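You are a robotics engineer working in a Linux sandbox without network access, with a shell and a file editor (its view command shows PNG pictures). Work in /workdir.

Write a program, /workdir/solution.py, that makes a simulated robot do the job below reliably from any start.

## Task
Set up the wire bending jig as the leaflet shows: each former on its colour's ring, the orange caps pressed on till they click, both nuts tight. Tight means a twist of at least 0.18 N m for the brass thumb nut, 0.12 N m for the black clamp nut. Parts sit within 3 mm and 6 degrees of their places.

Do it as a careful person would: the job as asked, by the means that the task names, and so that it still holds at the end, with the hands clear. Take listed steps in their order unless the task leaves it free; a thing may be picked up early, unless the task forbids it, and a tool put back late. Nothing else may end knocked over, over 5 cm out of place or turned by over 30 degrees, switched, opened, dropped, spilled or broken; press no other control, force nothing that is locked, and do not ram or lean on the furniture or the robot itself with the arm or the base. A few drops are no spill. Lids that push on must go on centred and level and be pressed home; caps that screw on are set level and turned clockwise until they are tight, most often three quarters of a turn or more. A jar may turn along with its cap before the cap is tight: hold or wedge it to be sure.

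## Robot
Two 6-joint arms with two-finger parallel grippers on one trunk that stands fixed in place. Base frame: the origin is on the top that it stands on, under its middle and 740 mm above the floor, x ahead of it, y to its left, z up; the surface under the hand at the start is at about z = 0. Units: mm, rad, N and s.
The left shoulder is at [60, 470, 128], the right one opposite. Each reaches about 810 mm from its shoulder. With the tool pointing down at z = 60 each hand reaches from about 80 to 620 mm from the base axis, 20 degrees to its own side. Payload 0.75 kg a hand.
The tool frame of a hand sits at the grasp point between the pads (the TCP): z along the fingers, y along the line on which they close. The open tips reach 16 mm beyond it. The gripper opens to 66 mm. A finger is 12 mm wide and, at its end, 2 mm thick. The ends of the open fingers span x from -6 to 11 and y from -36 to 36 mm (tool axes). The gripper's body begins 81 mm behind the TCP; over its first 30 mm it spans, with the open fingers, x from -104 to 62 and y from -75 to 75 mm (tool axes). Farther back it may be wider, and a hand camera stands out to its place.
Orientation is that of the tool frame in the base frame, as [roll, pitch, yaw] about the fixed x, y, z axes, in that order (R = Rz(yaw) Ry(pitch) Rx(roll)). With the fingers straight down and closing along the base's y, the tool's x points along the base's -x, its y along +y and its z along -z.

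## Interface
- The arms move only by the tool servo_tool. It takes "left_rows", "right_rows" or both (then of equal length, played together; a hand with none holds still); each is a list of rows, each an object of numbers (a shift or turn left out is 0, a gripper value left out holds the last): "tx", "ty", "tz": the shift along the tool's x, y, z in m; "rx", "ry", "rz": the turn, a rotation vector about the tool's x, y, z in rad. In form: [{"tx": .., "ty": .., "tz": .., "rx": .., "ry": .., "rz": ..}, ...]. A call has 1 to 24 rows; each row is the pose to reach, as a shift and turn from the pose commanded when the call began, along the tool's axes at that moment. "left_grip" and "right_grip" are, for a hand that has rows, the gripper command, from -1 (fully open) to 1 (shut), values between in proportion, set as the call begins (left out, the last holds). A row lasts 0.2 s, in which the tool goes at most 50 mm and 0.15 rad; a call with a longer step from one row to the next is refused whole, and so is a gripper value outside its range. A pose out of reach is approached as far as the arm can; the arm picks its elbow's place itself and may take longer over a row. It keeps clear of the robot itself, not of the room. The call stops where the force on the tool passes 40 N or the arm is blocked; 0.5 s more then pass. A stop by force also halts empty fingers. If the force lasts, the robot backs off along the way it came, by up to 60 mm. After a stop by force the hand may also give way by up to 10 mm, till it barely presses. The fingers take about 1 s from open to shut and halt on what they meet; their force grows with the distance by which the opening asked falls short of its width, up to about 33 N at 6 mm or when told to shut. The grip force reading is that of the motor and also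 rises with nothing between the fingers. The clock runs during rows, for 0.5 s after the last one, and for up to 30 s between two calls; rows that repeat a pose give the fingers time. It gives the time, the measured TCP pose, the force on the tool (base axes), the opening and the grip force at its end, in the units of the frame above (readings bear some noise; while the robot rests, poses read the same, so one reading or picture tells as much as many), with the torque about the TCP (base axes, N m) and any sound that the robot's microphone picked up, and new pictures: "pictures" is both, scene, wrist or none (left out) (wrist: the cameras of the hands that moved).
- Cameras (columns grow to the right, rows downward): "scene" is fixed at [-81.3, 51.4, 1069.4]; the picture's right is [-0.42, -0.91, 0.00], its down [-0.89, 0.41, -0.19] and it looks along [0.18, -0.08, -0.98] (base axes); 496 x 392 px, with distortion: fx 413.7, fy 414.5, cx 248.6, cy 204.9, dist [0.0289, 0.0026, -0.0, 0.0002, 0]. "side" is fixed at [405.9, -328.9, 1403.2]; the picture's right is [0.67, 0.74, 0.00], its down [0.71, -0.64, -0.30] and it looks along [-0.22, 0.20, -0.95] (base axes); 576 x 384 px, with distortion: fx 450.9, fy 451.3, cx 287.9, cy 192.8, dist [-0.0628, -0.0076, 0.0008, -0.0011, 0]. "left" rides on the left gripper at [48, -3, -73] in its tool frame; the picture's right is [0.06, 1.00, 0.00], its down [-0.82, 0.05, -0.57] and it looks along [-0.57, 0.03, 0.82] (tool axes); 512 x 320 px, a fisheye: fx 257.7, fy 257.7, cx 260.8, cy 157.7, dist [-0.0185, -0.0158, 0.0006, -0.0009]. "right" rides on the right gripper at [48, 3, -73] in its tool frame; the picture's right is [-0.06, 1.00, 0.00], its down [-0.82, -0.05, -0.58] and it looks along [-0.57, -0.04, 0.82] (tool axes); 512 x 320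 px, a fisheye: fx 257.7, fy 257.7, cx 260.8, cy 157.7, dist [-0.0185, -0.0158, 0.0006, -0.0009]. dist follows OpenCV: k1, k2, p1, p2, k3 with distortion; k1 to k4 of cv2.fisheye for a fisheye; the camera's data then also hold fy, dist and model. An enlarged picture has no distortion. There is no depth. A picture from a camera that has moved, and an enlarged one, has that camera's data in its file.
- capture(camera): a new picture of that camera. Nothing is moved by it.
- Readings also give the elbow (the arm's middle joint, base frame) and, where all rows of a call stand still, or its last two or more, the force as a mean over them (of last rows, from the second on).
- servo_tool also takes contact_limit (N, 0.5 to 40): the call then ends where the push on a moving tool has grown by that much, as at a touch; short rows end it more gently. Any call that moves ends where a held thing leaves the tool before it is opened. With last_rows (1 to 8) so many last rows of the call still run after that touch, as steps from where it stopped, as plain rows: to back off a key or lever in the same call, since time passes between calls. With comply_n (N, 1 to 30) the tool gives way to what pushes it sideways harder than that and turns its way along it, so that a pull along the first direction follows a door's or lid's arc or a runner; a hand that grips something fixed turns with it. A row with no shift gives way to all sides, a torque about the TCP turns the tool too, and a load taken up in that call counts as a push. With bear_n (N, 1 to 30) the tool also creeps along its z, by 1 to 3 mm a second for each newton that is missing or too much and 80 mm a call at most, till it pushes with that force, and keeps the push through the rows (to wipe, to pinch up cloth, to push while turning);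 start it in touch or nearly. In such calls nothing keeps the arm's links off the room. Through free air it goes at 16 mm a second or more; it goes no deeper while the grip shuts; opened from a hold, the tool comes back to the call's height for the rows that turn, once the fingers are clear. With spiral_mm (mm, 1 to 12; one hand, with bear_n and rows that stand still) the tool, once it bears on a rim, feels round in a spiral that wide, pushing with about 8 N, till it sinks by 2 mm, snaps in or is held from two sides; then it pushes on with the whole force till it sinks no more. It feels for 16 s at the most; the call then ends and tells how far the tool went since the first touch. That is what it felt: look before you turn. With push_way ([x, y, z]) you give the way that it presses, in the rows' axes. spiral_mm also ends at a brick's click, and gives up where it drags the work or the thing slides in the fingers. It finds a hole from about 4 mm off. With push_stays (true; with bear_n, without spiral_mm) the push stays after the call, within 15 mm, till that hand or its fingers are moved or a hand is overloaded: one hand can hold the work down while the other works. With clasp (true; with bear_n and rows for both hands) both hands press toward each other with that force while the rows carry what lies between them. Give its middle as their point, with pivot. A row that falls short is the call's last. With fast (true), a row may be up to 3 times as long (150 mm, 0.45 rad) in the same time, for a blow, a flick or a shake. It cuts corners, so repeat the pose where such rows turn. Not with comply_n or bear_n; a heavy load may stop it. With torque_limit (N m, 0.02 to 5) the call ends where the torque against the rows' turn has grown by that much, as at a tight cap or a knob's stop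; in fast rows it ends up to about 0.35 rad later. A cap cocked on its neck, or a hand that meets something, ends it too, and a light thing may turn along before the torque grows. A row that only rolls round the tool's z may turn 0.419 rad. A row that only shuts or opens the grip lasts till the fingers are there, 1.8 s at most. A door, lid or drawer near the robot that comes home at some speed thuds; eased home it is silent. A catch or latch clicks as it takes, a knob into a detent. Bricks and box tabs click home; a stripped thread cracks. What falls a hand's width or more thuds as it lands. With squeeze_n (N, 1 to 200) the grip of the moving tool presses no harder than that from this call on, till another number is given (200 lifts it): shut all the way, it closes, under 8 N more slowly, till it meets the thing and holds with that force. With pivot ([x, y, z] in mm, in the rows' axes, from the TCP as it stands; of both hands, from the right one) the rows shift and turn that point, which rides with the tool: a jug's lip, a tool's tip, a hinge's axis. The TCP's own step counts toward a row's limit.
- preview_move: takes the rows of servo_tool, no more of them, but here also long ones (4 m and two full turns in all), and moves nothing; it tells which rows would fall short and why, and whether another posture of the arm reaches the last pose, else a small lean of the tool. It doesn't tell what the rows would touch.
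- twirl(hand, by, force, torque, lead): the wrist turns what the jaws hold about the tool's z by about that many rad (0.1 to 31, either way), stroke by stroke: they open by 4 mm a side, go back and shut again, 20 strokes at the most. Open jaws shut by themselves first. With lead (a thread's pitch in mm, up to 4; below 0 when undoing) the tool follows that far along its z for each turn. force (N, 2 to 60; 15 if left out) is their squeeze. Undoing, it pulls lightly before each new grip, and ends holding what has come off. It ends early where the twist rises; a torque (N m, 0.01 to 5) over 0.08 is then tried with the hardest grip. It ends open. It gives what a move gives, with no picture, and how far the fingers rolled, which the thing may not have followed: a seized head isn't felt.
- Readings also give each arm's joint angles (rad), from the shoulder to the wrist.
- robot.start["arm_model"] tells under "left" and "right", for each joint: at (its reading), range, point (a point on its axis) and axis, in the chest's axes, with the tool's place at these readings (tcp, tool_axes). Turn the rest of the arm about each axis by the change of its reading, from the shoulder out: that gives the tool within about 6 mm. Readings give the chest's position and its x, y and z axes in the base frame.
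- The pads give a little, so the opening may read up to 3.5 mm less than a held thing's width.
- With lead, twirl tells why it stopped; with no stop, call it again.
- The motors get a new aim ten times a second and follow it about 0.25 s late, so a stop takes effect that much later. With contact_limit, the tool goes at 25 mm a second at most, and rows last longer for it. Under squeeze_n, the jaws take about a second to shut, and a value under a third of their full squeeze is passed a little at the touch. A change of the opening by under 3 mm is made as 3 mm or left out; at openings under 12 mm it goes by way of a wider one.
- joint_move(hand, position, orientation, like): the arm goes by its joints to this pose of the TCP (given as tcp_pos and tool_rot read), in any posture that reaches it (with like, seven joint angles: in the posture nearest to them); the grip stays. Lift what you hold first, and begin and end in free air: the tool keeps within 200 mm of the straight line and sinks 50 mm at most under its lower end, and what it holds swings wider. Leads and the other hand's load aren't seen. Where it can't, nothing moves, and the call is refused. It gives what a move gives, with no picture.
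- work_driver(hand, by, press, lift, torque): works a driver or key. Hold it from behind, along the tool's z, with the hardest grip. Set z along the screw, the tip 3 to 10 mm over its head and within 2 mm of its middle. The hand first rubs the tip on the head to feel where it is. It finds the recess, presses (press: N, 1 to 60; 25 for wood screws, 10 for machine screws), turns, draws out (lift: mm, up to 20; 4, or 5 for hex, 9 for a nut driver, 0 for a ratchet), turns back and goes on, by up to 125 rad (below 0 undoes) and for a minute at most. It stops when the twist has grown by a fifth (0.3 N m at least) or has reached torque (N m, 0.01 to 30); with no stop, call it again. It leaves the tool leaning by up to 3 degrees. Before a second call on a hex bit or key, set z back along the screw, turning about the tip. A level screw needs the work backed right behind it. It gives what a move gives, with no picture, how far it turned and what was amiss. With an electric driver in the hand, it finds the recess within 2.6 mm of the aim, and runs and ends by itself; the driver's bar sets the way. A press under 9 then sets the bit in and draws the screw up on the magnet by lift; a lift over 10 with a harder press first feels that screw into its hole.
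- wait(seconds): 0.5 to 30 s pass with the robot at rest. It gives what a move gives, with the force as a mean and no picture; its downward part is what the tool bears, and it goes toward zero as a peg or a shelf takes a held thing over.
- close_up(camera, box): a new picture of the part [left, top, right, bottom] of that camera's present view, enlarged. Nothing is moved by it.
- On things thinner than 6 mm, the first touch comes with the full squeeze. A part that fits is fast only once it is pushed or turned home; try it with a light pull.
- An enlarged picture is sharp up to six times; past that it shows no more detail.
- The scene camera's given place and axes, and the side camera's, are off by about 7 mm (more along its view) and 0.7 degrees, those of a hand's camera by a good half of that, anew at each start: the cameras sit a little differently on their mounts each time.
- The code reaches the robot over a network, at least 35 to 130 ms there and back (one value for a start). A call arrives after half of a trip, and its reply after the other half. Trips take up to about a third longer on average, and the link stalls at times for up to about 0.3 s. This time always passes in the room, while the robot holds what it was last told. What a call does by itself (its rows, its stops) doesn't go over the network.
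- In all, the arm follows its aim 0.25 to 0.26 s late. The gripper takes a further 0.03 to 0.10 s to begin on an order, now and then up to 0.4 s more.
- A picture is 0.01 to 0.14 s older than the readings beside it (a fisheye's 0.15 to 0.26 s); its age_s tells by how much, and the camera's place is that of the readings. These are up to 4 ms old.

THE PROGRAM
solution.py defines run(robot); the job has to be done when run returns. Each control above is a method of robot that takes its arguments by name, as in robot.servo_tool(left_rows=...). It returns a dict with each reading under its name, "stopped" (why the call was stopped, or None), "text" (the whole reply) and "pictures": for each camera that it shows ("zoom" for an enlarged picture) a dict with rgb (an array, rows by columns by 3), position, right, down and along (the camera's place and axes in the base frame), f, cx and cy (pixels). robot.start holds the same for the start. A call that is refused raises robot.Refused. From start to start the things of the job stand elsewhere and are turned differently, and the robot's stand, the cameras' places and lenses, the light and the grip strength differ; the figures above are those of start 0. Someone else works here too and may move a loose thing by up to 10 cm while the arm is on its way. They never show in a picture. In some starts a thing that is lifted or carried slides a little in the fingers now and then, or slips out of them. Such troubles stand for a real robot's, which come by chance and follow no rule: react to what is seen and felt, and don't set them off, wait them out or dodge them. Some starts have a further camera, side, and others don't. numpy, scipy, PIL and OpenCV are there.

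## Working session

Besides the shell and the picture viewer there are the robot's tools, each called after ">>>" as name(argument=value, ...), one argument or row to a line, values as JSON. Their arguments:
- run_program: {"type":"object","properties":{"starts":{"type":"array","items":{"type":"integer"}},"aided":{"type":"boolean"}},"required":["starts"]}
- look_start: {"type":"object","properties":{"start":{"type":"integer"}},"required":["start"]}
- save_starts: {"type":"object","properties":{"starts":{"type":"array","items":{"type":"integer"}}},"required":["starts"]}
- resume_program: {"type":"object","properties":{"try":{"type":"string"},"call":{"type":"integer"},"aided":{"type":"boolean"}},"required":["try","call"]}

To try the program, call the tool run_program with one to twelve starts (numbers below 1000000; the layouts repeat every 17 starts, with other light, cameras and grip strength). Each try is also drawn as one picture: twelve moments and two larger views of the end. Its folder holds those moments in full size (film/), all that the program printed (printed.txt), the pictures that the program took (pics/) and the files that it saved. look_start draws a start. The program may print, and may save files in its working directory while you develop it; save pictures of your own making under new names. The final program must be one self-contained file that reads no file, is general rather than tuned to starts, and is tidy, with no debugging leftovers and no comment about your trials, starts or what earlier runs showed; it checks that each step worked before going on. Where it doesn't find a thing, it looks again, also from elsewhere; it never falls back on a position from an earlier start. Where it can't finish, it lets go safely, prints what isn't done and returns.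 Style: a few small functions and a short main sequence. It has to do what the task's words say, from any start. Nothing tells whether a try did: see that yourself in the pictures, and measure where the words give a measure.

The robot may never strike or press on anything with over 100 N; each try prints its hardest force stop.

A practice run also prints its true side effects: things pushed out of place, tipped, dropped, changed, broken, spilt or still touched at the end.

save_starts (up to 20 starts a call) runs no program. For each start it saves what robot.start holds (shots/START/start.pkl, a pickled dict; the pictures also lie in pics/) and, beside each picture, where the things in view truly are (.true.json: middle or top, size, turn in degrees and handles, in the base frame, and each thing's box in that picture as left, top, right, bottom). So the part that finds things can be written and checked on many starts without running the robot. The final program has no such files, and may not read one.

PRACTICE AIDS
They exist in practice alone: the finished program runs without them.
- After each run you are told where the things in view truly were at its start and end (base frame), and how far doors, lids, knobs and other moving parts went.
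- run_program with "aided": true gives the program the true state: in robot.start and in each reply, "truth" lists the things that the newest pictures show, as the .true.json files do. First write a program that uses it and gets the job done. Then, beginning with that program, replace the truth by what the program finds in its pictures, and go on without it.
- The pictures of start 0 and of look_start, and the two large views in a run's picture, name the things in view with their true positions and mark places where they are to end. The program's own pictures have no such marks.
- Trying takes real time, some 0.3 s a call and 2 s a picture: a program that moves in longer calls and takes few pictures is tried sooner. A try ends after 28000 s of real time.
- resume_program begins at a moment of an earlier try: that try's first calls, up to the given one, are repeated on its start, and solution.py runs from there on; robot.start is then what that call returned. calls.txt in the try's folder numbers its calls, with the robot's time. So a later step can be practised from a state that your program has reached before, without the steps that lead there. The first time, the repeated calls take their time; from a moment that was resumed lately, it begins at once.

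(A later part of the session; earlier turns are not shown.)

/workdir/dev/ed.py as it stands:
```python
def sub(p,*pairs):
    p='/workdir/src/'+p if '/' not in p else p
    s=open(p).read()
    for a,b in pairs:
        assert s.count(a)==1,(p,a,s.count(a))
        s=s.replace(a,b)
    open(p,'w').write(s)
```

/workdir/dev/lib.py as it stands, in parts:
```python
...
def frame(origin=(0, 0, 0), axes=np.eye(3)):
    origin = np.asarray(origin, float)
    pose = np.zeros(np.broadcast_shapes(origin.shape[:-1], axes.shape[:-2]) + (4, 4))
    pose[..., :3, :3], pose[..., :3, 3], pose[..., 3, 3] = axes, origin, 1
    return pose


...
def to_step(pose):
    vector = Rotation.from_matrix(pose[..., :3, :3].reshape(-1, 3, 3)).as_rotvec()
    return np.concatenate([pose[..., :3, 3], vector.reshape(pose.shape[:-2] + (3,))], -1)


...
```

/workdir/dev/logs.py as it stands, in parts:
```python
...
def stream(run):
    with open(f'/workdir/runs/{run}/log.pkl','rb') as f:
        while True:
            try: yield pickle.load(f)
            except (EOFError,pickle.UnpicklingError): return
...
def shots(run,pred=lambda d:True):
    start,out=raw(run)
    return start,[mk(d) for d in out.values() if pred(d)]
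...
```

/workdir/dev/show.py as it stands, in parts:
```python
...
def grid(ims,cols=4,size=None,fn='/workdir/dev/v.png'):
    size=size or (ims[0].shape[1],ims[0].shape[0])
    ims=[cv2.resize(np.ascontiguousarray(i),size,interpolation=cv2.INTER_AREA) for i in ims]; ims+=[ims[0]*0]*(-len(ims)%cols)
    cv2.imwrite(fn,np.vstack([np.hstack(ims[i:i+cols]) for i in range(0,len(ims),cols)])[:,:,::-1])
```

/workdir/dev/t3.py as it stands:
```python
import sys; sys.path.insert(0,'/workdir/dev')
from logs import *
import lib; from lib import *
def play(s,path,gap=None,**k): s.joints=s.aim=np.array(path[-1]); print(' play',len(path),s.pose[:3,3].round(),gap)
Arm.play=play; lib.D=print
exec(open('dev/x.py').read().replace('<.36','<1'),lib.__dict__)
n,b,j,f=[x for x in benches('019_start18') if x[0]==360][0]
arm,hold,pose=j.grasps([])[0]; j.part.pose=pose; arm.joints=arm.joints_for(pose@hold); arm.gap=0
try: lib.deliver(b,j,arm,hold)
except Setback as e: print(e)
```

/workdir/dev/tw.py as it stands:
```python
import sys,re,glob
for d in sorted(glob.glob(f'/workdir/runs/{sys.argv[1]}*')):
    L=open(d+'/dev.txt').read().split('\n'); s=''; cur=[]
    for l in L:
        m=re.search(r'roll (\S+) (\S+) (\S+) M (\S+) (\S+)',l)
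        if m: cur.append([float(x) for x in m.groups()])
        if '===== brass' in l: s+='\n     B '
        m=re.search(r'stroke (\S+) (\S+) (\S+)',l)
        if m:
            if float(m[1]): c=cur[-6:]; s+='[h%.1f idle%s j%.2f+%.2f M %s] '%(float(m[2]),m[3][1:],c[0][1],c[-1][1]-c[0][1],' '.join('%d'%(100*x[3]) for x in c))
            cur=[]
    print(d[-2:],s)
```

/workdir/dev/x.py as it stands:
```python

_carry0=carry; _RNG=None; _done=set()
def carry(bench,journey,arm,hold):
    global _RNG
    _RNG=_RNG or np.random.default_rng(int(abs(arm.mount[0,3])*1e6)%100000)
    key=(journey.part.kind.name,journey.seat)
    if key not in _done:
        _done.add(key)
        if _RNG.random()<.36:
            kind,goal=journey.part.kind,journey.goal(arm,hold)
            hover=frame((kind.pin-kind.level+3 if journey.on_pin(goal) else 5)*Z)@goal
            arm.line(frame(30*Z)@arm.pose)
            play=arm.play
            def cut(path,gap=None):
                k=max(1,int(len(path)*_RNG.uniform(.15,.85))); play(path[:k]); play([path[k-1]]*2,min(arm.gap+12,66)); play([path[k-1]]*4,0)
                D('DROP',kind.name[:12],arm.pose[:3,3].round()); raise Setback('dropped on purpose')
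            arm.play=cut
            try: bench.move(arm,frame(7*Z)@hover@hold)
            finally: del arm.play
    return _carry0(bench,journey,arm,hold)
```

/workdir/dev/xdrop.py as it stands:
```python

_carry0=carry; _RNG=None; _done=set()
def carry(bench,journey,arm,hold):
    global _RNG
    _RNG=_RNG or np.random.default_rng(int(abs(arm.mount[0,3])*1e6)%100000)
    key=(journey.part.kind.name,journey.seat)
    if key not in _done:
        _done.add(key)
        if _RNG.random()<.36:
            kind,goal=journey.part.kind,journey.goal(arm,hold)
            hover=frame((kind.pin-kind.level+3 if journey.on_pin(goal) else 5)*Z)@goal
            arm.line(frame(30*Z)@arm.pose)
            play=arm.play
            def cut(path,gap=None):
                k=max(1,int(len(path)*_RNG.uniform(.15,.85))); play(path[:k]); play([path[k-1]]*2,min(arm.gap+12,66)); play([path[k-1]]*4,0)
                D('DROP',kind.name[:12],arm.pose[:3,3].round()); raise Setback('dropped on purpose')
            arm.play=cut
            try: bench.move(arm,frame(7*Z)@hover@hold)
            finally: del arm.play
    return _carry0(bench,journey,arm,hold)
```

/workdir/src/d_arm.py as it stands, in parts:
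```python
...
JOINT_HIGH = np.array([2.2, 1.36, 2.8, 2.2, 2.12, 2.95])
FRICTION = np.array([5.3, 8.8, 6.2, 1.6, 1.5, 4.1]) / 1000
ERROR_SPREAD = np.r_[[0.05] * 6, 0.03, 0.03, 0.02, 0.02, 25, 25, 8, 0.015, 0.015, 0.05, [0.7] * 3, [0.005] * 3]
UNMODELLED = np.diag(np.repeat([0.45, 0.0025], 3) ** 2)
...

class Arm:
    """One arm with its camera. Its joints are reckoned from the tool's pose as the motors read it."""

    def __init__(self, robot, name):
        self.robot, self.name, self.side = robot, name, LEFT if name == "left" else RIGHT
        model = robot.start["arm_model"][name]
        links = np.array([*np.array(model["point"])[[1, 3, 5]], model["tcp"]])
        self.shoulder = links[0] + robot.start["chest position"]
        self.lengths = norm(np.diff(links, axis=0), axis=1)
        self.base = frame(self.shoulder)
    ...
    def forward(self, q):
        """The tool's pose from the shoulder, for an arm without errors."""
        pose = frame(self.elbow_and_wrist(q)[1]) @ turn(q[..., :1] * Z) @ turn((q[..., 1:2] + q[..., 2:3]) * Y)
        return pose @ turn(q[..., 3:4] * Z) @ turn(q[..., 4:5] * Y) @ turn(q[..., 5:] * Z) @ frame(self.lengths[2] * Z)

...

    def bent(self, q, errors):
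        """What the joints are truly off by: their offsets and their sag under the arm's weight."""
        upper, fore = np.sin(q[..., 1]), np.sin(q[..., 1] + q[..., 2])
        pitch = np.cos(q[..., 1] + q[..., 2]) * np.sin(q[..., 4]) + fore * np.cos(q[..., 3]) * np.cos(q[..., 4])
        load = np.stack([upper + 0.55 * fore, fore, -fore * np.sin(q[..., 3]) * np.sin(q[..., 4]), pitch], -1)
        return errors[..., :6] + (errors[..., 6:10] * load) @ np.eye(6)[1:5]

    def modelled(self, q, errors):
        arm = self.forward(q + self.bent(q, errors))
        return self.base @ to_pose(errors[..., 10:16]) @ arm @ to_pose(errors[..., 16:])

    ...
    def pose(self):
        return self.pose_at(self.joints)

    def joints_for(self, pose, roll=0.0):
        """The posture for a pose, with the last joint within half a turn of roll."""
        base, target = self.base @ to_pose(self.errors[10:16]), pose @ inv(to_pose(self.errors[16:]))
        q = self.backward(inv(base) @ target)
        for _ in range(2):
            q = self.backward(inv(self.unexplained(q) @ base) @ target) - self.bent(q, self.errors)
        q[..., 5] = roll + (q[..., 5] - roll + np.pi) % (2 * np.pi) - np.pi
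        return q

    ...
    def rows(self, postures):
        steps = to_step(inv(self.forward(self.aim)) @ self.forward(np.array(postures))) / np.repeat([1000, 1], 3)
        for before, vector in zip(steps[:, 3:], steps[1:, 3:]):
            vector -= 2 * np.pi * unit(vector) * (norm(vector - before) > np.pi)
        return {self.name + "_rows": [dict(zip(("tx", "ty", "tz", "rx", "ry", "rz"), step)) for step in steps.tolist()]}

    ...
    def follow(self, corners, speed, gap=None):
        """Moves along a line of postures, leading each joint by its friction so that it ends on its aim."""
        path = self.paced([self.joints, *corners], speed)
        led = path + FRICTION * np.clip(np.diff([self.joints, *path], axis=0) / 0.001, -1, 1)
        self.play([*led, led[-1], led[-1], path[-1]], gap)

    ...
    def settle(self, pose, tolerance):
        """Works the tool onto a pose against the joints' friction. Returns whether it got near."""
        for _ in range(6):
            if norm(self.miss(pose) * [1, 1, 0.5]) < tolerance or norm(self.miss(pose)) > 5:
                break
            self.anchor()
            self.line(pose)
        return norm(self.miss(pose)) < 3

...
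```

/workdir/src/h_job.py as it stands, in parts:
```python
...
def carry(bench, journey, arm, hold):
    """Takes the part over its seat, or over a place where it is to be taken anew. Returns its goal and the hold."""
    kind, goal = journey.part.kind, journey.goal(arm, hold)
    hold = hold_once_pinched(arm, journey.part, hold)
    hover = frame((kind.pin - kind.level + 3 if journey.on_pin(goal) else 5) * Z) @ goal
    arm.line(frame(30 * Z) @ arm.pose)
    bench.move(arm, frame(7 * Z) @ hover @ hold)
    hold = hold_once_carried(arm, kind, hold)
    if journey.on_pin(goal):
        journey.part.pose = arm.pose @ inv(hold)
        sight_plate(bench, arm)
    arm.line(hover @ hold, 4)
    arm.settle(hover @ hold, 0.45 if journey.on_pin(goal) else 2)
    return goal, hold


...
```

```bash
cd /workdir/dev && python3 - <<'E'
from ed import sub
sub('d_arm.py',('''FRICTION = np.array([5.3, 8.8, 6.2, 1.6, 1.5, 4.1]) / 1000
''','''FRICTION = np.array([5.3, 4.0, 6.2, 1.6, 1.5, 4.1]) / 1000
SHOULDER_FRICTION, SHOULDER_DROOP = np.outer([0.006, 0.012], np.eye(6)[1])  # both grow with the load
'''),
('''class Arm:
''','''def loads(q):
    """About how hard an arm's own weight turns its second to fifth joints."""
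    upper, fore = np.sin(q[..., 1]), np.sin(q[..., 1] + q[..., 2])
    pitch = np.cos(q[..., 1] + q[..., 2]) * np.sin(q[..., 4]) + fore * np.cos(q[..., 3]) * np.cos(q[..., 4])
    return np.stack([upper + 0.55 * fore, fore, -fore * np.sin(q[..., 3]) * np.sin(q[..., 4]), pitch], -1)


def bent(q, errors):
    """What the joints are truly off by: their offsets and their sag under the arm's weight."""
    return errors[..., :6] + (errors[..., 6:10] * loads(q)) @ np.eye(6)[1:5]


class Arm:
'''),
('''    def bent(self, q, errors):
        """What the joints are truly off by: their offsets and their sag under the arm's weight."""
        upper, fore = np.sin(q[..., 1]), np.sin(q[..., 1] + q[..., 2])
        pitch = np.cos(q[..., 1] + q[..., 2]) * np.sin(q[..., 4]) + fore * np.cos(q[..., 3]) * np.cos(q[..., 4])
        load = np.stack([upper + 0.55 * fore, fore, -fore * np.sin(q[..., 3]) * np.sin(q[..., 4]), pitch], -1)
        return errors[..., :6] + (errors[..., 6:10] * load) @ np.eye(6)[1:5]

''',''),("q + self.bent(","q + bent("),("- self.bent(","- bent("),
('''        steps = to_step(inv(self.forward(self.aim)) @ self.forward(np.array(postures))) / np.repeat([1000, 1], 3)
''','''        aims = np.array([self.aim, *postures])
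        poses = self.forward(aims - SHOULDER_DROOP * loads(aims)[:, :1])
        steps = to_step(inv(poses[0]) @ poses[1:]) / np.repeat([1000, 1], 3)
'''),
('''        led = path + FRICTION * np''','''        friction = FRICTION + SHOULDER_FRICTION * abs(loads(path)[:, :1])
        led = path + friction * np'''),
('''against the joints' friction. Returns whether it got near."""
        for _ in range(6):
            if norm(self.miss(pose) * [1, 1, 0.5]) < tolerance or norm(self.miss(pose)) > 5:
                break
''','''against the joints' friction, unless it is held up. Returns whether it is near."""
        before = np.inf
        for _ in range(6):
            miss = self.miss(pose)
            if norm(miss * [1, 1, 0.5]) < tolerance or miss @ pose[:3, 2] < -5 or norm(miss) > max(0.7 * before, 5):
                break
            before = norm(miss)
'''))
sub('h_job.py',("frame(7 * Z) @ hover","frame(11 * Z) @ hover"))
E
sed -i 's/frame(7\*Z)@hover/frame(11*Z)@hover/' xdrop.py; cd ..; awk 'length>120{print FILENAME": "FNR}' src/*.py | grep -v h_job; ./build.sh dev dev/xdrop.py; sed -i 's#dev/x.py#dev/xdrop.py#' dev/t3.py; python3 dev/t3.py
```

```text
 play 7 [-68. 449.  50.] None
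 play 4 [-40. 407. 120.] None
 play 2 [-40. 407. 120.] 12
 play 4 [-40. 407. 120.] 0
DROP steel roller [-40. 407. 120.]
dropped on purpose
```

>>> run_program(
  starts=[44,48,54,7,40,47],
  aided=true,
)

```text
start 44: the program ran to its end; ended at 2011 s after 993 calls; force stops 0; side effects: none; picture: runs/024_start44/film.png
truly, at the start (base frame, mm): wire jig plate middle [330.0, -105.0, 35.0], turned -90.0 degrees; gold wire spool middle [307.0, 330.0, 21.0], turned -120.0 degrees; brown brake disc middle [465.0, 299.0, 12.0], turned 81.0 degrees; steel roller middle [469.0, 163.0, 7.0], turned 125.0 degrees; steel roller middle [356.0, 212.0, 17.0], turned -92.0 degrees; steel roller middle [469.0, 235.0, 7.0], turned -122.0 degrees; red former middle [424.0, -346.0, 20.0], turned -93.0 degrees; yellow former middle [429.0, -483.0, 20.0], turned 114.0 degrees; green former middle [481.0, -372.0, 10.0], turned -122.0 degrees; blue former middle [328.0, -515.0, 15.0], turned -123.0 degrees; purple former middle [471.0, -431.0, 10.0], turned 60.0 degrees; slotted wire guide middle [283.0, -532.0, 16.0], turned 141.0 degrees; brass thumb nut middle [432.0, 111.0, 18.0], turned -141.0 degrees; orange axle cap middle [416.0, 320.0, 8.0], turned -22.0 degrees; orange axle cap middle [414.0, 268.0, 18.0], turned 56.0 degrees; orange axle cap middle [302.0, 154.0, 18.0], turned -92.0 degrees
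truly, at the end (base frame, mm): wire jig plate middle [330.0, -105.0, 35.0], turned -90.0 degrees; gold wire spool middle [358.0, 26.0, 31.0], turned -118.0 degrees; brown brake disc middle [358.0, 26.0, 51.0], turned 152.0 degrees; steel roller middle [354.0, -46.0, 23.0], turned 112.0 degrees; steel roller middle [354.0, -96.0, 23.0], turned -156.0 degrees; steel roller middle [314.0, -71.0, 23.0], turned -171.0 degrees; red former middle [366.0, -166.0, 26.0], turned -53.0 degrees; yellow former middle [293.0, -186.0, 26.0], turned 163.0 degrees; green former middle [376.0, -231.0, 26.0], turned -80.0 degrees; blue former middle [329.0, -251.0, 26.0], turned -139.0 degrees; purple former middle [285.0, -133.0, 26.0], turned -64.0 degrees; slotted wire guide middle [290.0, -6.0, 32.0], turned 90.0 degrees; brass thumb nut middle [358.0, 25.0, 63.0], turned -141.0 degrees; orange axle cap middle [314.0, -71.0, 38.0], turned -172.0 degrees; orange axle cap middle [354.0, -47.0, 38.0], turned 129.0 degrees; orange axle cap middle [354.0, -97.0, 38.0], turned -8.0 degrees
Trying the black clamp nut again: dropped on purpose.
Trying the steel roller again: dropped on purpose.
Trying the steel roller again: dropped on purpose.
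Trying the purple former again: dropped on purpose.
Trying the blue former again: dropped on purpose.
Trying the green former again: dropped on purpose.
Trying the brown brake disc again: dropped on purpose.
Trying the brass thumb nut again: dropped on purpose.
The jig is set up.
real 2007 cpu 110 pics 203

start 48: the program ran to its end; ended at 1983 s after 984 calls; force stops 0; side effects: none; picture: runs/024_start48/film.png
truly, at the start (base frame, mm): wire jig plate middle [230.0, -5.0, 35.0], turned -90.0 degrees; gold wire spool middle [326.0, 398.0, 25.0], turned 61.0 degrees; brown brake disc middle [350.0, 290.0, 15.0], turned 153.0 degrees; steel roller middle [264.0, 375.0, 17.0], turned 99.0 degrees; steel roller middle [371.0, 211.0, 12.0], turned -49.0 degrees; steel roller middle [262.0, 245.0, 17.0], turned -90.0 degrees; red former middle [346.0, -228.0, 20.0], turned 32.0 degrees; yellow former middle [349.0, -317.0, 20.0], turned -81.0 degrees; green former middle [371.0, -417.0, 16.0], turned 80.0 degrees; blue former middle [320.0, -370.0, 20.0], turned -108.0 degrees; purple former middle [260.0, -310.0, 20.0], turned -90.0 degrees; slotted wire guide middle [210.0, -280.0, 26.0], turned 0.0 degrees; brass thumb nut middle [320.0, 237.0, 18.0], turned -90.0 degrees; orange axle cap middle [210.0, 365.0, 18.0], turned -90.0 degrees; orange axle cap middle [203.0, 425.0, 8.0], turned 51.0 degrees; orange axle cap middle [210.0, 245.0, 18.0], turned -90.0 degrees
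truly, at the end (base frame, mm): wire jig plate middle [230.0, -5.0, 35.0], turned -90.0 degrees; gold wire spool middle [258.0, 125.0, 31.0], turned 17.0 degrees; brown brake disc middle [258.0, 125.0, 51.0], turned -132.0 degrees; steel roller middle [254.0, 3.0, 23.0], turned -34.0 degrees; steel roller middle [254.0, 53.0, 23.0], turned -26.0 degrees; steel roller middle [214.0, 28.0, 23.0], turned -25.0 degrees; red former middle [266.0, -67.0, 26.0], turned -132.0 degrees; yellow former middle [192.0, -87.0, 26.0], turned 10.0 degrees; green former middle [276.0, -131.0, 26.0], turned 105.0 degrees; blue former middle [228.0, -151.0, 26.0], turned -74.0 degrees; purple former middle [184.0, -33.0, 26.0], turned -71.0 degrees; slotted wire guide middle [190.0, 93.0, 32.0], turned 89.0 degrees; brass thumb nut middle [258.0, 125.0, 63.0], turned -121.0 degrees; orange axle cap middle [214.0, 29.0, 38.0], turned -100.0 degrees; orange axle cap middle [254.0, 3.0, 38.0], turned 154.0 degrees; orange axle cap middle [254.0, 53.0, 38.0], turned 13.0 degrees
Trying the orange axle cap again: dropped on purpose.
Trying the yellow former again: dropped on purpose.
Trying the red former again: dropped on purpose.
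Trying the brown brake disc again: dropped on purpose.
The jig is set up.
real 2101 cpu 137 pics 226

start 54: the program ran to its end; ended at 1964 s after 982 calls; force stops 0; side effects: none; picture: runs/024_start54/film.png
truly, at the start (base frame, mm): wire jig plate middle [280.0, -105.0, 35.0], turned -90.0 degrees; gold wire spool middle [368.0, 263.0, 25.0], turned -90.0 degrees; brown brake disc middle [224.0, 315.0, 11.0], turned -130.0 degrees; steel roller middle [293.0, 326.0, 7.0], turned -62.0 degrees; steel roller middle [387.0, 325.0, 7.0], turned 65.0 degrees; steel roller middle [312.0, 145.0, 17.0], turned -90.0 degrees; red former middle [370.0, -353.0, 20.0], turned -90.0 degrees; yellow former middle [245.0, -537.0, 10.0], turned 108.0 degrees; green former middle [341.0, -527.0, 16.0], turned 10.0 degrees; blue former middle [429.0, -329.0, 10.0], turned -107.0 degrees; purple former middle [357.0, -439.0, 20.0], turned 59.0 degrees; slotted wire guide middle [260.0, -380.0, 26.0], turned 0.0 degrees; brass thumb nut middle [431.0, 259.0, 8.0], turned 177.0 degrees; orange axle cap middle [260.0, 265.0, 18.0], turned -90.0 degrees; orange axle cap middle [407.0, 208.0, 18.0], turned -129.0 degrees; orange axle cap middle [431.0, 149.0, 8.0], turned 175.0 degrees
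truly, at the end (base frame, mm): wire jig plate middle [280.0, -105.0, 35.0], turned -90.0 degrees; gold wire spool middle [308.0, 25.0, 31.0], turned 30.0 degrees; brown brake disc middle [308.0, 25.0, 51.0], turned 55.0 degrees; steel roller middle [304.0, -97.0, 23.0], turned 145.0 degrees; steel roller middle [264.0, -71.0, 23.0], turned -71.0 degrees; steel roller middle [304.0, -47.0, 23.0], turned 80.0 degrees; red former middle [316.0, -167.0, 26.0], turned 91.0 degrees; yellow former middle [242.0, -186.0, 26.0], turned -97.0 degrees; green former middle [326.0, -231.0, 26.0], turned 73.0 degrees; blue former middle [278.0, -251.0, 26.0], turned -136.0 degrees; purple former middle [234.0, -133.0, 26.0], turned 109.0 degrees; slotted wire guide middle [240.0, -7.0, 32.0], turned 90.0 degrees; brass thumb nut middle [308.0, 25.0, 63.0], turned -76.0 degrees; orange axle cap middle [304.0, -47.0, 38.0], turned 83.0 degrees; orange axle cap middle [304.0, -97.0, 38.0], turned -77.0 degrees; orange axle cap middle [264.0, -71.0, 38.0], turned 84.0 degrees
Trying the black clamp nut again: dropped on purpose.
Trying the orange axle cap again: dropped on purpose.
Trying the blue former again: dropped on purpose.
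Trying the green former again: dropped on purpose.
Trying the red former again: dropped on purpose.
Trying the brown brake disc again: dropped on purpose.
Trying the brass thumb nut again: dropped on purpose.
Trying the brass thumb nut again: the fingers did not get round it.
The jig is set up.
real 1920 cpu 131 pics 213

start 7: the program ran to its end; ended at 2771 s after 1257 calls; force stops 0; side effects: none; picture: runs/024_start7/film.png
truly, at the start (base frame, mm): wire jig plate middle [230.0, -105.0, 35.0], turned -90.0 degrees; gold wire spool middle [318.0, 263.0, 25.0], turned -90.0 degrees; brown brake disc middle [378.0, 191.0, 5.0], turned 8.0 degrees; steel roller middle [252.0, 303.0, 17.0], turned -142.0 degrees; steel roller middle [375.0, 283.0, 7.0], turned 117.0 degrees; steel roller middle [262.0, 145.0, 17.0], turned -90.0 degrees; red former middle [366.0, -328.0, 18.0], turned 159.0 degrees; yellow former middle [377.0, -420.0, 15.0], turned 129.0 degrees; green former middle [371.0, -480.0, 16.0], turned 75.0 degrees; blue former middle [258.0, -350.0, 20.0], turned -90.0 degrees; purple former middle [317.0, -490.0, 20.0], turned -1.0 degrees; slotted wire guide middle [210.0, -380.0, 26.0], turned 0.0 degrees; brass thumb nut middle [367.0, 130.0, 14.0], turned -25.0 degrees; orange axle cap middle [209.0, 294.0, 18.0], turned -44.0 degrees; orange axle cap middle [166.0, 320.0, 8.0], turned 31.0 degrees; orange axle cap middle [210.0, 145.0, 18.0], turned -90.0 degrees
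truly, at the end (base frame, mm): wire jig plate middle [230.0, -105.0, 35.0], turned -90.0 degrees; gold wire spool middle [258.0, 25.0, 31.0], turned 142.0 degrees; brown brake disc middle [333.0, -8.0, 16.0], turned -90.0 degrees; steel roller middle [254.0, -97.0, 23.0], turned 104.0 degrees; steel roller middle [254.0, -47.0, 23.0], turned -48.0 degrees; steel roller middle [214.0, -71.0, 23.0], turned -123.0 degrees; red former middle [266.0, -166.0, 26.0], turned -17.0 degrees; yellow former middle [192.0, -187.0, 26.0], turned -130.0 degrees; green former middle [276.0, -231.0, 26.0], turned 125.0 degrees; blue former middle [228.0, -250.0, 26.0], turned -54.0 degrees; purple former middle [184.0, -132.0, 26.0], turned 76.0 degrees; slotted wire guide middle [190.0, -7.0, 32.0], turned 90.0 degrees; brass thumb nut middle [258.0, 25.0, 63.0], turned -23.0 degrees; orange axle cap middle [254.0, -97.0, 38.0], turned 40.0 degrees; orange axle cap middle [403.0, -1.0, 9.0], turned -92.0 degrees; orange axle cap middle [214.0, -71.0, 38.0], turned 21.0 degrees
Trying the slotted wire guide again: dropped on purpose.
Trying the slotted wire guide again: something lies where it was to be put down.
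Trying the steel roller again: the left arm was stopped in row 5 (left hand): the held thing left the tool; the commanded pose is now the measured one.
Trying the steel roller again: dropped on purpose.
Trying the orange axle cap again: dropped on purpose.
Trying the orange axle cap again: no way was found to take it.
Trying the orange axle cap again: no way was found to take it.
Trying the orange axle cap again: no way was found to take it.
Trying the orange axle cap again: no way was found to take it.
Trying the orange axle cap again: no way was found to take it.
Trying the orange axle cap again: no way was found to take it.
Trying the orange axle cap again: no way was found to take it.
Trying the orange axle cap again: no way was found to take it.
Trying the orange axle cap again: no way was found to take it.
Trying the orange axle cap again: no way was found to take it.
GIVEN UP the orange axle cap could not be fitted
Trying the red former again: dropped on purpose.
Trying the brown brake disc again: dropped on purpose.
No brown brake disc was found.
GIVEN UP the brown brake disc could not be fitted
Trying the brass thumb nut again: something lies where it was to be put down.
The jig is set up.
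real 2938 cpu 359 pics 347

start 40: the program ran to its end; ended at 2559 s after 1325 calls; force stops 0; side effects: none; picture: runs/024_start40/film.png
truly, at the start (base frame, mm): wire jig plate middle [330.0, -5.0, 35.0], turned -90.0 degrees; gold wire spool middle [443.0, 365.0, 25.0], turned 114.0 degrees; brown brake disc middle [472.0, 226.0, 11.0], turned -109.0 degrees; steel roller middle [287.0, 417.0, 12.0], turned 47.0 degrees; steel roller middle [468.0, 279.0, 13.0], turned -177.0 degrees; steel roller middle [362.0, 245.0, 17.0], turned -90.0 degrees; red former middle [408.0, -253.0, 20.0], turned -94.0 degrees; yellow former middle [299.0, -417.0, 17.0], turned 166.0 degrees; green former middle [399.0, -405.0, 20.0], turned -119.0 degrees; blue former middle [453.0, -428.0, 10.0], turned 135.0 degrees; purple former middle [474.0, -257.0, 10.0], turned -1.0 degrees; slotted wire guide middle [297.0, -273.0, 26.0], turned -4.0 degrees; brass thumb nut middle [420.0, 237.0, 18.0], turned -90.0 degrees; orange axle cap middle [384.0, 421.0, 8.0], turned 24.0 degrees; orange axle cap middle [339.0, 422.0, 8.0], turned 88.0 degrees; orange axle cap middle [310.0, 245.0, 18.0], turned -90.0 degrees
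truly, at the end (base frame, mm): wire jig plate middle [330.0, -5.0, 35.0], turned -90.0 degrees; gold wire spool middle [349.0, 190.0, 30.0], turned 90.0 degrees; brown brake disc middle [358.0, 125.0, 21.0], turned -130.0 degrees; steel roller middle [354.0, 3.0, 23.0], turned 150.0 degrees; steel roller middle [354.0, 53.0, 23.0], turned 174.0 degrees; steel roller middle [314.0, 29.0, 23.0], turned 127.0 degrees; red former middle [366.0, -67.0, 26.0], turned 176.0 degrees; yellow former middle [292.0, -87.0, 26.0], turned 109.0 degrees; green former middle [376.0, -131.0, 26.0], turned -169.0 degrees; blue former middle [328.0, -151.0, 26.0], turned -155.0 degrees; purple former middle [284.0, -33.0, 26.0], turned -129.0 degrees; slotted wire guide middle [290.0, 93.0, 32.0], turned -90.0 degrees; brass thumb nut middle [358.0, 125.0, 63.0], turned -177.0 degrees; orange axle cap middle [314.0, 29.0, 38.0], turned 134.0 degrees; orange axle cap middle [354.0, 3.0, 38.0], turned -156.0 degrees; orange axle cap middle [354.0, 53.0, 38.0], turned 32.0 degrees
Trying the black clamp nut again: dropped on purpose.
Trying the steel roller again: dropped on purpose.
Trying the steel roller again: dropped on purpose.
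Trying the orange axle cap again: dropped on purpose.
Trying the orange axle cap again: dropped on purpose.
Trying the orange axle cap again: dropped on purpose.
Trying the purple former again: dropped on purpose.
Trying the gold wire spool again: dropped on purpose.
No gold wire spool was found.
GIVEN UP the gold wire spool could not be fitted
Trying the brown brake disc again: dropped on purpose.
GIVEN UP the brown brake disc could not be fitted
Trying the brass thumb nut again: dropped on purpose.
The jig is set up.
real 2613 cpu 173 pics 344

start 47: the program ran to its end; ended at 2927 s after 1402 calls; force stops 0; side effects: none; picture: runs/024_start47/film.png
truly, at the start (base frame, mm): wire jig plate middle [280.0, -105.0, 35.0], turned -90.0 degrees; gold wire spool middle [426.0, 310.0, 21.0], turned 158.0 degrees; brown brake disc middle [418.0, 195.0, 12.0], turned 163.0 degrees; steel roller middle [333.0, 289.0, 17.0], turned -24.0 degrees; steel roller middle [390.0, 248.0, 17.0], turned -166.0 degrees; steel roller middle [312.0, 145.0, 17.0], turned -90.0 degrees; red former middle [430.0, -298.0, 10.0], turned 138.0 degrees; yellow former middle [366.0, -460.0, 20.0], turned -178.0 degrees; green former middle [421.0, -486.0, 16.0], turned -75.0 degrees; blue former middle [423.0, -426.0, 15.0], turned -100.0 degrees; purple former middle [359.0, -410.0, 20.0], turned 179.0 degrees; slotted wire guide middle [306.0, -533.0, 16.0], turned 122.0 degrees; brass thumb nut middle [269.0, 327.0, 8.0], turned 89.0 degrees; orange axle cap middle [212.0, 300.0, 8.0], turned -108.0 degrees; orange axle cap middle [375.0, 123.0, 18.0], turned -84.0 degrees; orange axle cap middle [435.0, 116.0, 8.0], turned -63.0 degrees
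truly, at the end (base frame, mm): wire jig plate middle [280.0, -105.0, 35.0], turned -90.0 degrees; gold wire spool middle [309.0, 25.0, 31.0], turned -25.0 degrees; brown brake disc middle [308.0, 24.0, 51.0], turned -122.0 degrees; steel roller middle [304.0, -97.0, 23.0], turned 142.0 degrees; steel roller middle [264.0, -70.0, 23.0], turned 3.0 degrees; steel roller middle [304.0, -47.0, 23.0], turned -178.0 degrees; red former middle [316.0, -167.0, 26.0], turned 157.0 degrees; yellow former middle [242.0, -187.0, 26.0], turned 105.0 degrees; green former middle [326.0, -231.0, 26.0], turned 7.0 degrees; blue former middle [278.0, -250.0, 26.0], turned -152.0 degrees; purple former middle [234.0, -133.0, 26.0], turned -127.0 degrees; slotted wire guide middle [241.0, -7.0, 32.0], turned 90.0 degrees; brass thumb nut middle [308.0, 25.0, 63.0], turned 157.0 degrees; orange axle cap middle [264.0, -71.0, 38.0], turned 35.0 degrees; orange axle cap middle [304.0, -47.0, 38.0], turned -64.0 degrees; orange axle cap middle [304.0, -97.0, 38.0], turned -64.0 degrees
Trying the black clamp nut again: dropped on purpose.
No black clamp nut was found.
GIVEN UP the black clamp nut could not be fitted
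Trying the steel roller again: dropped on purpose.
Trying the steel roller again: dropped on purpose.
Trying the steel roller again: something lies where it was to be put down.
Trying the steel roller again: dropped on purpose.
Trying the orange axle cap again: something lies where it was to be put down.
Trying the blue former again: dropped on purpose.
Trying the yellow former again: dropped on purpose.
Trying the gold wire spool again: dropped on purpose.
Trying the brown brake disc again: dropped on purpose.
Trying the brown brake disc again: the fingers did not get round it.
The jig is set up.
real 3238 cpu 510 pics 431
```

```bash
cd /workdir && grep -h -B12 "something lies" runs/024_*/dev.txt | grep -E "goal|sink|grasp|SETBACK" | cut -c1-170; grep -H UNSETTLED runs/024_*/dev.txt | cut -c6-100; grep -c SEEK runs/024_*/dev.txt; python3 dev/tw.py 024
```

```text
[576 1253s #248] grasp left strain 2.62 lean 43.32 slant 50.0 own 222.52
[587 1271s #251] goal [-15. 320.   7.] [0. 0. 1.] lean 50.06 strain 1.65 miss [ 2.47 -0.18  9.43] elbow 1.94
[588 1273s #251]   sink [ 2.5  -0.29  9.45] [-0.9, 2.3, 10.5] 23.8
[591 1283s #251]   sink [-0.89 -1.13  6.74] [0.2, -0.5, -0.6] 23.8
[592 1284s #251]   sink [-0.81 -0.2  -0.68] [1.6, -1.2, -2.4] 23.8
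[594 1288s #251] SETBACK something lies where it was to be put down
[796 1745s #309] grasp left strain 1.47 lean 50.0 slant 130.0 own 288.38
[806 1762s #312] goal [ 45.   365.     8.86] [-0.5  -0.87  0.  ] lean 40.02 strain 0.98 miss [-0.09 -1.72  9.97] elbow 1.91
[807 1764s #312]   sink [ 0.75 -2.46  9.5 ] [-1.4, 3.2, 14.2] 16.9
[810 1771s #312]   sink [ 1.4  -0.17  5.18] [0.5, -0.8, 0.4] 16.9
[811 1773s #312]   sink [ 1.54 -0.6  -0.88] [0.1, 2.0, 5.7] 16.9
[813 1776s #312] SETBACK something lies where it was to be put down
[234 579s #52] grasp left strain 0.71 lean 0.68 slant 90.0 own 311.38
[242 592s #55] goal [-30. 275.   7.] [ 0.87 -0.5   0.  ] lean 0.02 strain 0.58 miss [ 3.41 -4.6  12.03] elbow 1.92
[243 594s #55]   sink [ 3.51 -4.78 11.82] [0.7, -0.2, 18.0] 31.0
[246 602s #55]   sink [ 1.09 -0.44  1.32] [1.7, -2.6, 1.1] 31.0
[247 604s #55]   sink [ 1.01 -1.79  1.  ] [-0.7, 4.7, 7.1] 31.0
[249 607s #55] SETBACK something lies where it was to be put down
[1117 2396s #337] grasp left strain 0.33 lean 8.78 slant 30.0 own 291.08
[1129 2418s #340] goal [ 60.  335.    7.5] [0. 0. 1.] lean 30.0 strain 0.61 miss [-0.31 -0.89  9.97] elbow 1.79
[1130 2420s #340]   sink [-0.21 -0.99  9.77] [-3.5, 4.8, 16.1] 28.4
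[1133 2427s #340]   sink [ 2.47 -0.74 10.29] [-0.8, 1.5, 7.9] 28.4
[1135 2430s #340] SETBACK something lies where it was to be put down
024_start40/dev.txt:[226 510s #47] UNSETTLED [ 0.83 -0.09 -3.12] 24.8
024_start44/dev.txt:[319 684s #74] UNSETTLED [-0.42  0.57 -5.32] 24.5
024_start44/dev.txt:[401 842s #91] UNSETTLED [ 0.93 -2.53  3.7 ] 16.8
024_start44/dev.txt:[471 965s #105] UNSETTLED [-0.47  2.02 -4.56] 16.8
024_start47/dev.txt:[587 1271s #251] UNSETTLED [ 2.47 -0.18  4.43] 23.8
024_start47/dev.txt:[806 1762s #312] UNSETTLED [-0.09 -1.72  4.97] 16.9
024_start47/dev.txt:[873 1901s #328] UNSETTLED [-0.1  -0.2  -5.74] 16.6
024_start47/dev.txt:[1239 2537s #417] UNSETTLED [ 0.42 -0.25  6.31] 45.0
024_start54/dev.txt:[515 1040s #131] UNSETTLED [0.28 0.01 3.87] 16.5
024_start54/dev.txt:[926 1821s #208] UNSETTLED [ 0.41 -1.81  2.56] 39.4
024_start7/dev.txt:[242 592s #55] UNSETTLED [ 3.41 -4.6   7.03] 31.0
024_start7/dev.txt:[1129 2418s #340] UNSETTLED [-0.31 -0.89  4.97] 28.4
runs/024_start40/dev.txt:0
runs/024_start44/dev.txt:3
runs/024_start47/dev.txt:0
runs/024_start48/dev.txt:2
runs/024_start54/dev.txt:3
runs/024_start7/dev.txt:0
40 [h1.5 idle.16 j-0.66+0.11 M -31 31 24 33 20 35] 
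     B [h-0.1 idle.15 j0.24+0.10 M -37 30 30 40 43 36] 
44 [h1.2 idle.14 j-1.32+0.18 M -34 30 40 34 36 25] 
     B [h0.4 idle.13 j1.28+0.14 M -25 21 22 26 25 23] [h0.4 idle.13 j-2.79+0.19 M -28 20 17 13 25 27] [h0.3 idle.13 j-2.80+0.16 M -27 11 16 20 25 27] [h0.3 idle.13 j-2.60+0.15 M -32 28 32 38 35 43] 
47 
     B [h-0.4 idle.12 j-1.90+0.13 M -16 35 34 30 30 39] 
48 [h0.8 idle.1 j0.41+0.15 M -27 19 27 31 40 36] 
     B [h-0.4 idle.15 j-0.33+0.11 M -28 34 33 33 35 39] 
54 [h1.4 idle.14 j-0.69+0.17 M -28 21 21 25 21 28] [h1.3 idle.14 j-2.41+0.13 M -28 35 28 38 33 42] 
     B [h0.3 idle.13 j-2.69+0.12 M -30 35 33 32 43 39] 
t7 [h0.6 idle.11 j-1.88+0.23 M -21 17 10 32 19 17] [h0.6 idle.11 j-2.48+0.16 M -25 35 36 35 33 40] 
     B [h-0.1 idle.15 j1.47+0.13 M -35 32 40 37 39 30] 
```

```bash
cd /workdir && grep -A60 "DROP brown" runs/024_start7/dev.txt | grep -E "notthere|DROP" | cut -c1-70 | head -12;  grep -A60 "DROP gold" runs/024_start40/dev.txt | grep -E "notthere|DROP" | cut -c1-70 | head -12;  grep -A8 "DROP black" runs/024_start47/dev.txt | cut -c1-70
```

```text
[973 2147s #272] DROP brown brake  [ 34. 135. 118.]
[979 2158s #274] notthere brown brake  [ 36. 137. 104.]
[994 2194s #280] notthere brown brake  [105.  97.  14.]
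[1038 2265s #301] notthere brown brake  [104.  97.  15.]
[726 1406s #172] DROP gold wire sp [ 81. 217. 118.]
[732 1417s #174] notthere gold wire sp [ 79. 216. 113.]
[744 1438s #180] notthere gold wire sp [205. 113.  23.]
[766 1473s #191] notthere gold wire sp [202. 113.  27.]
[794 1523s #204] notthere gold wire sp [205. 134.  27.]
[799 1538s #206] notthere gold wire sp [ 201. -113.   39.]
[804 1552s #208] notthere gold wire sp [-61. 135.  39.]
[804 1552s #208] notthere gold wire sp [204.  52.  40.]
[822 1582s #217] notthere gold wire sp [-37. 246.  27.]
[826 1591s #219] notthere gold wire sp [-50. 152.  30.]
[849 1629s #230] notthere gold wire sp [  48. -165.   41.]
[853 1638s #232] notthere gold wire sp [ 195. -230.   41.]
[80 122s #34] DROP black clamp  [ -54. -152.   69.]
[82 126s #34] SETBACK dropped on purpose
[86 133s #36] notthere black clamp  [ -54. -153.   56.]
[90 146s #38] notthere black clamp  [  60. -178.    8.]
[94 160s #40] notthere black clamp  [ 207. -220.   28.]
[98 174s #42] notthere black clamp  [ -64. -180.   10.]
[110 202s #48] survey [('yellow', 86, -355, 0.5), ('red fo', 150, -193
[114 210s #50] notthere black clamp  [  59. -179.   11.]
[118 224s #52] notthere black clamp  [  11. -179.   11.]
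```

```bash
cd /workdir/dev && cat > t11.py <<'E'
from logs import *; from lib import *; from show import grid
np.set_printoptions(precision=2,suppress=True,linewidth=200)
for kind,n,tag,d in stream('024_start7'):
    if kind=='located' and d[0] in(280,301): print(d[0],d[5][0][:3,3],d[5][0][:3,2],round(d[5][1],2))
ims=[]
for run,ks in (('024_start7',(279,280,300)),('024_start40',(176,182,183)),('024_start47',(43,46))):
  for s in shots(run,lambda d:d['k'] in ks)[1]:
    im=np.uint8(np.clip(s.rgb,0,1)**.8*255).copy()
    if im.shape[0]!=512: im=np.pad(im,((96,96),(0,0),(0,0)))
    cv2.putText(im,str(s.k),(5,25),0,.8,(255,255,0),2); ims.append(im)
import glob
ims.append(cv2.resize(cv2.imread(sorted(glob.glob('../runs/024_start47/film/*'))[3])[...,::-1],(512,512)))
grid(ims,3,(420,420))
E
python3 t11.py
```

```text
280 [102.74  97.91  15.11] [ 1.   -0.01  0.01] 0.23
280 [102.84  98.09  14.85] [ 1.   -0.01  0.02] 0.23
280 [102.78  98.02  14.98] [ 1.   -0.01  0.02] 0.23
280 [102.71  97.93  15.07] [ 1.   -0.01  0.01] 0.23
280 [102.75  97.96  15.14] [ 1.   -0.01  0.01] 0.23
280 [102.75  97.94  15.11] [ 1.   -0.01  0.01] 0.23
280 [102.84  98.08  14.87] [ 1.   -0.01  0.02] 0.23
301 [102.93  97.78  14.99] [ 1.   -0.02  0.01] 0.22
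301 [102.44  98.02  14.3 ] [-1. -0.  0.] 0.18
301 [102.97  97.85  14.87] [ 1.   -0.01  0.01] 0.22
301 [102.94  97.85  15.04] [ 1.   -0.02  0.01] 0.22
301 [102.94  97.84  15.03] [ 1.   -0.02  0.01] 0.22
301 [102.94  97.84  15.05] [ 1.   -0.02  0.01] 0.22
301 [102.92  97.59  15.29] [ 1.   -0.01  0.01] 0.21
```

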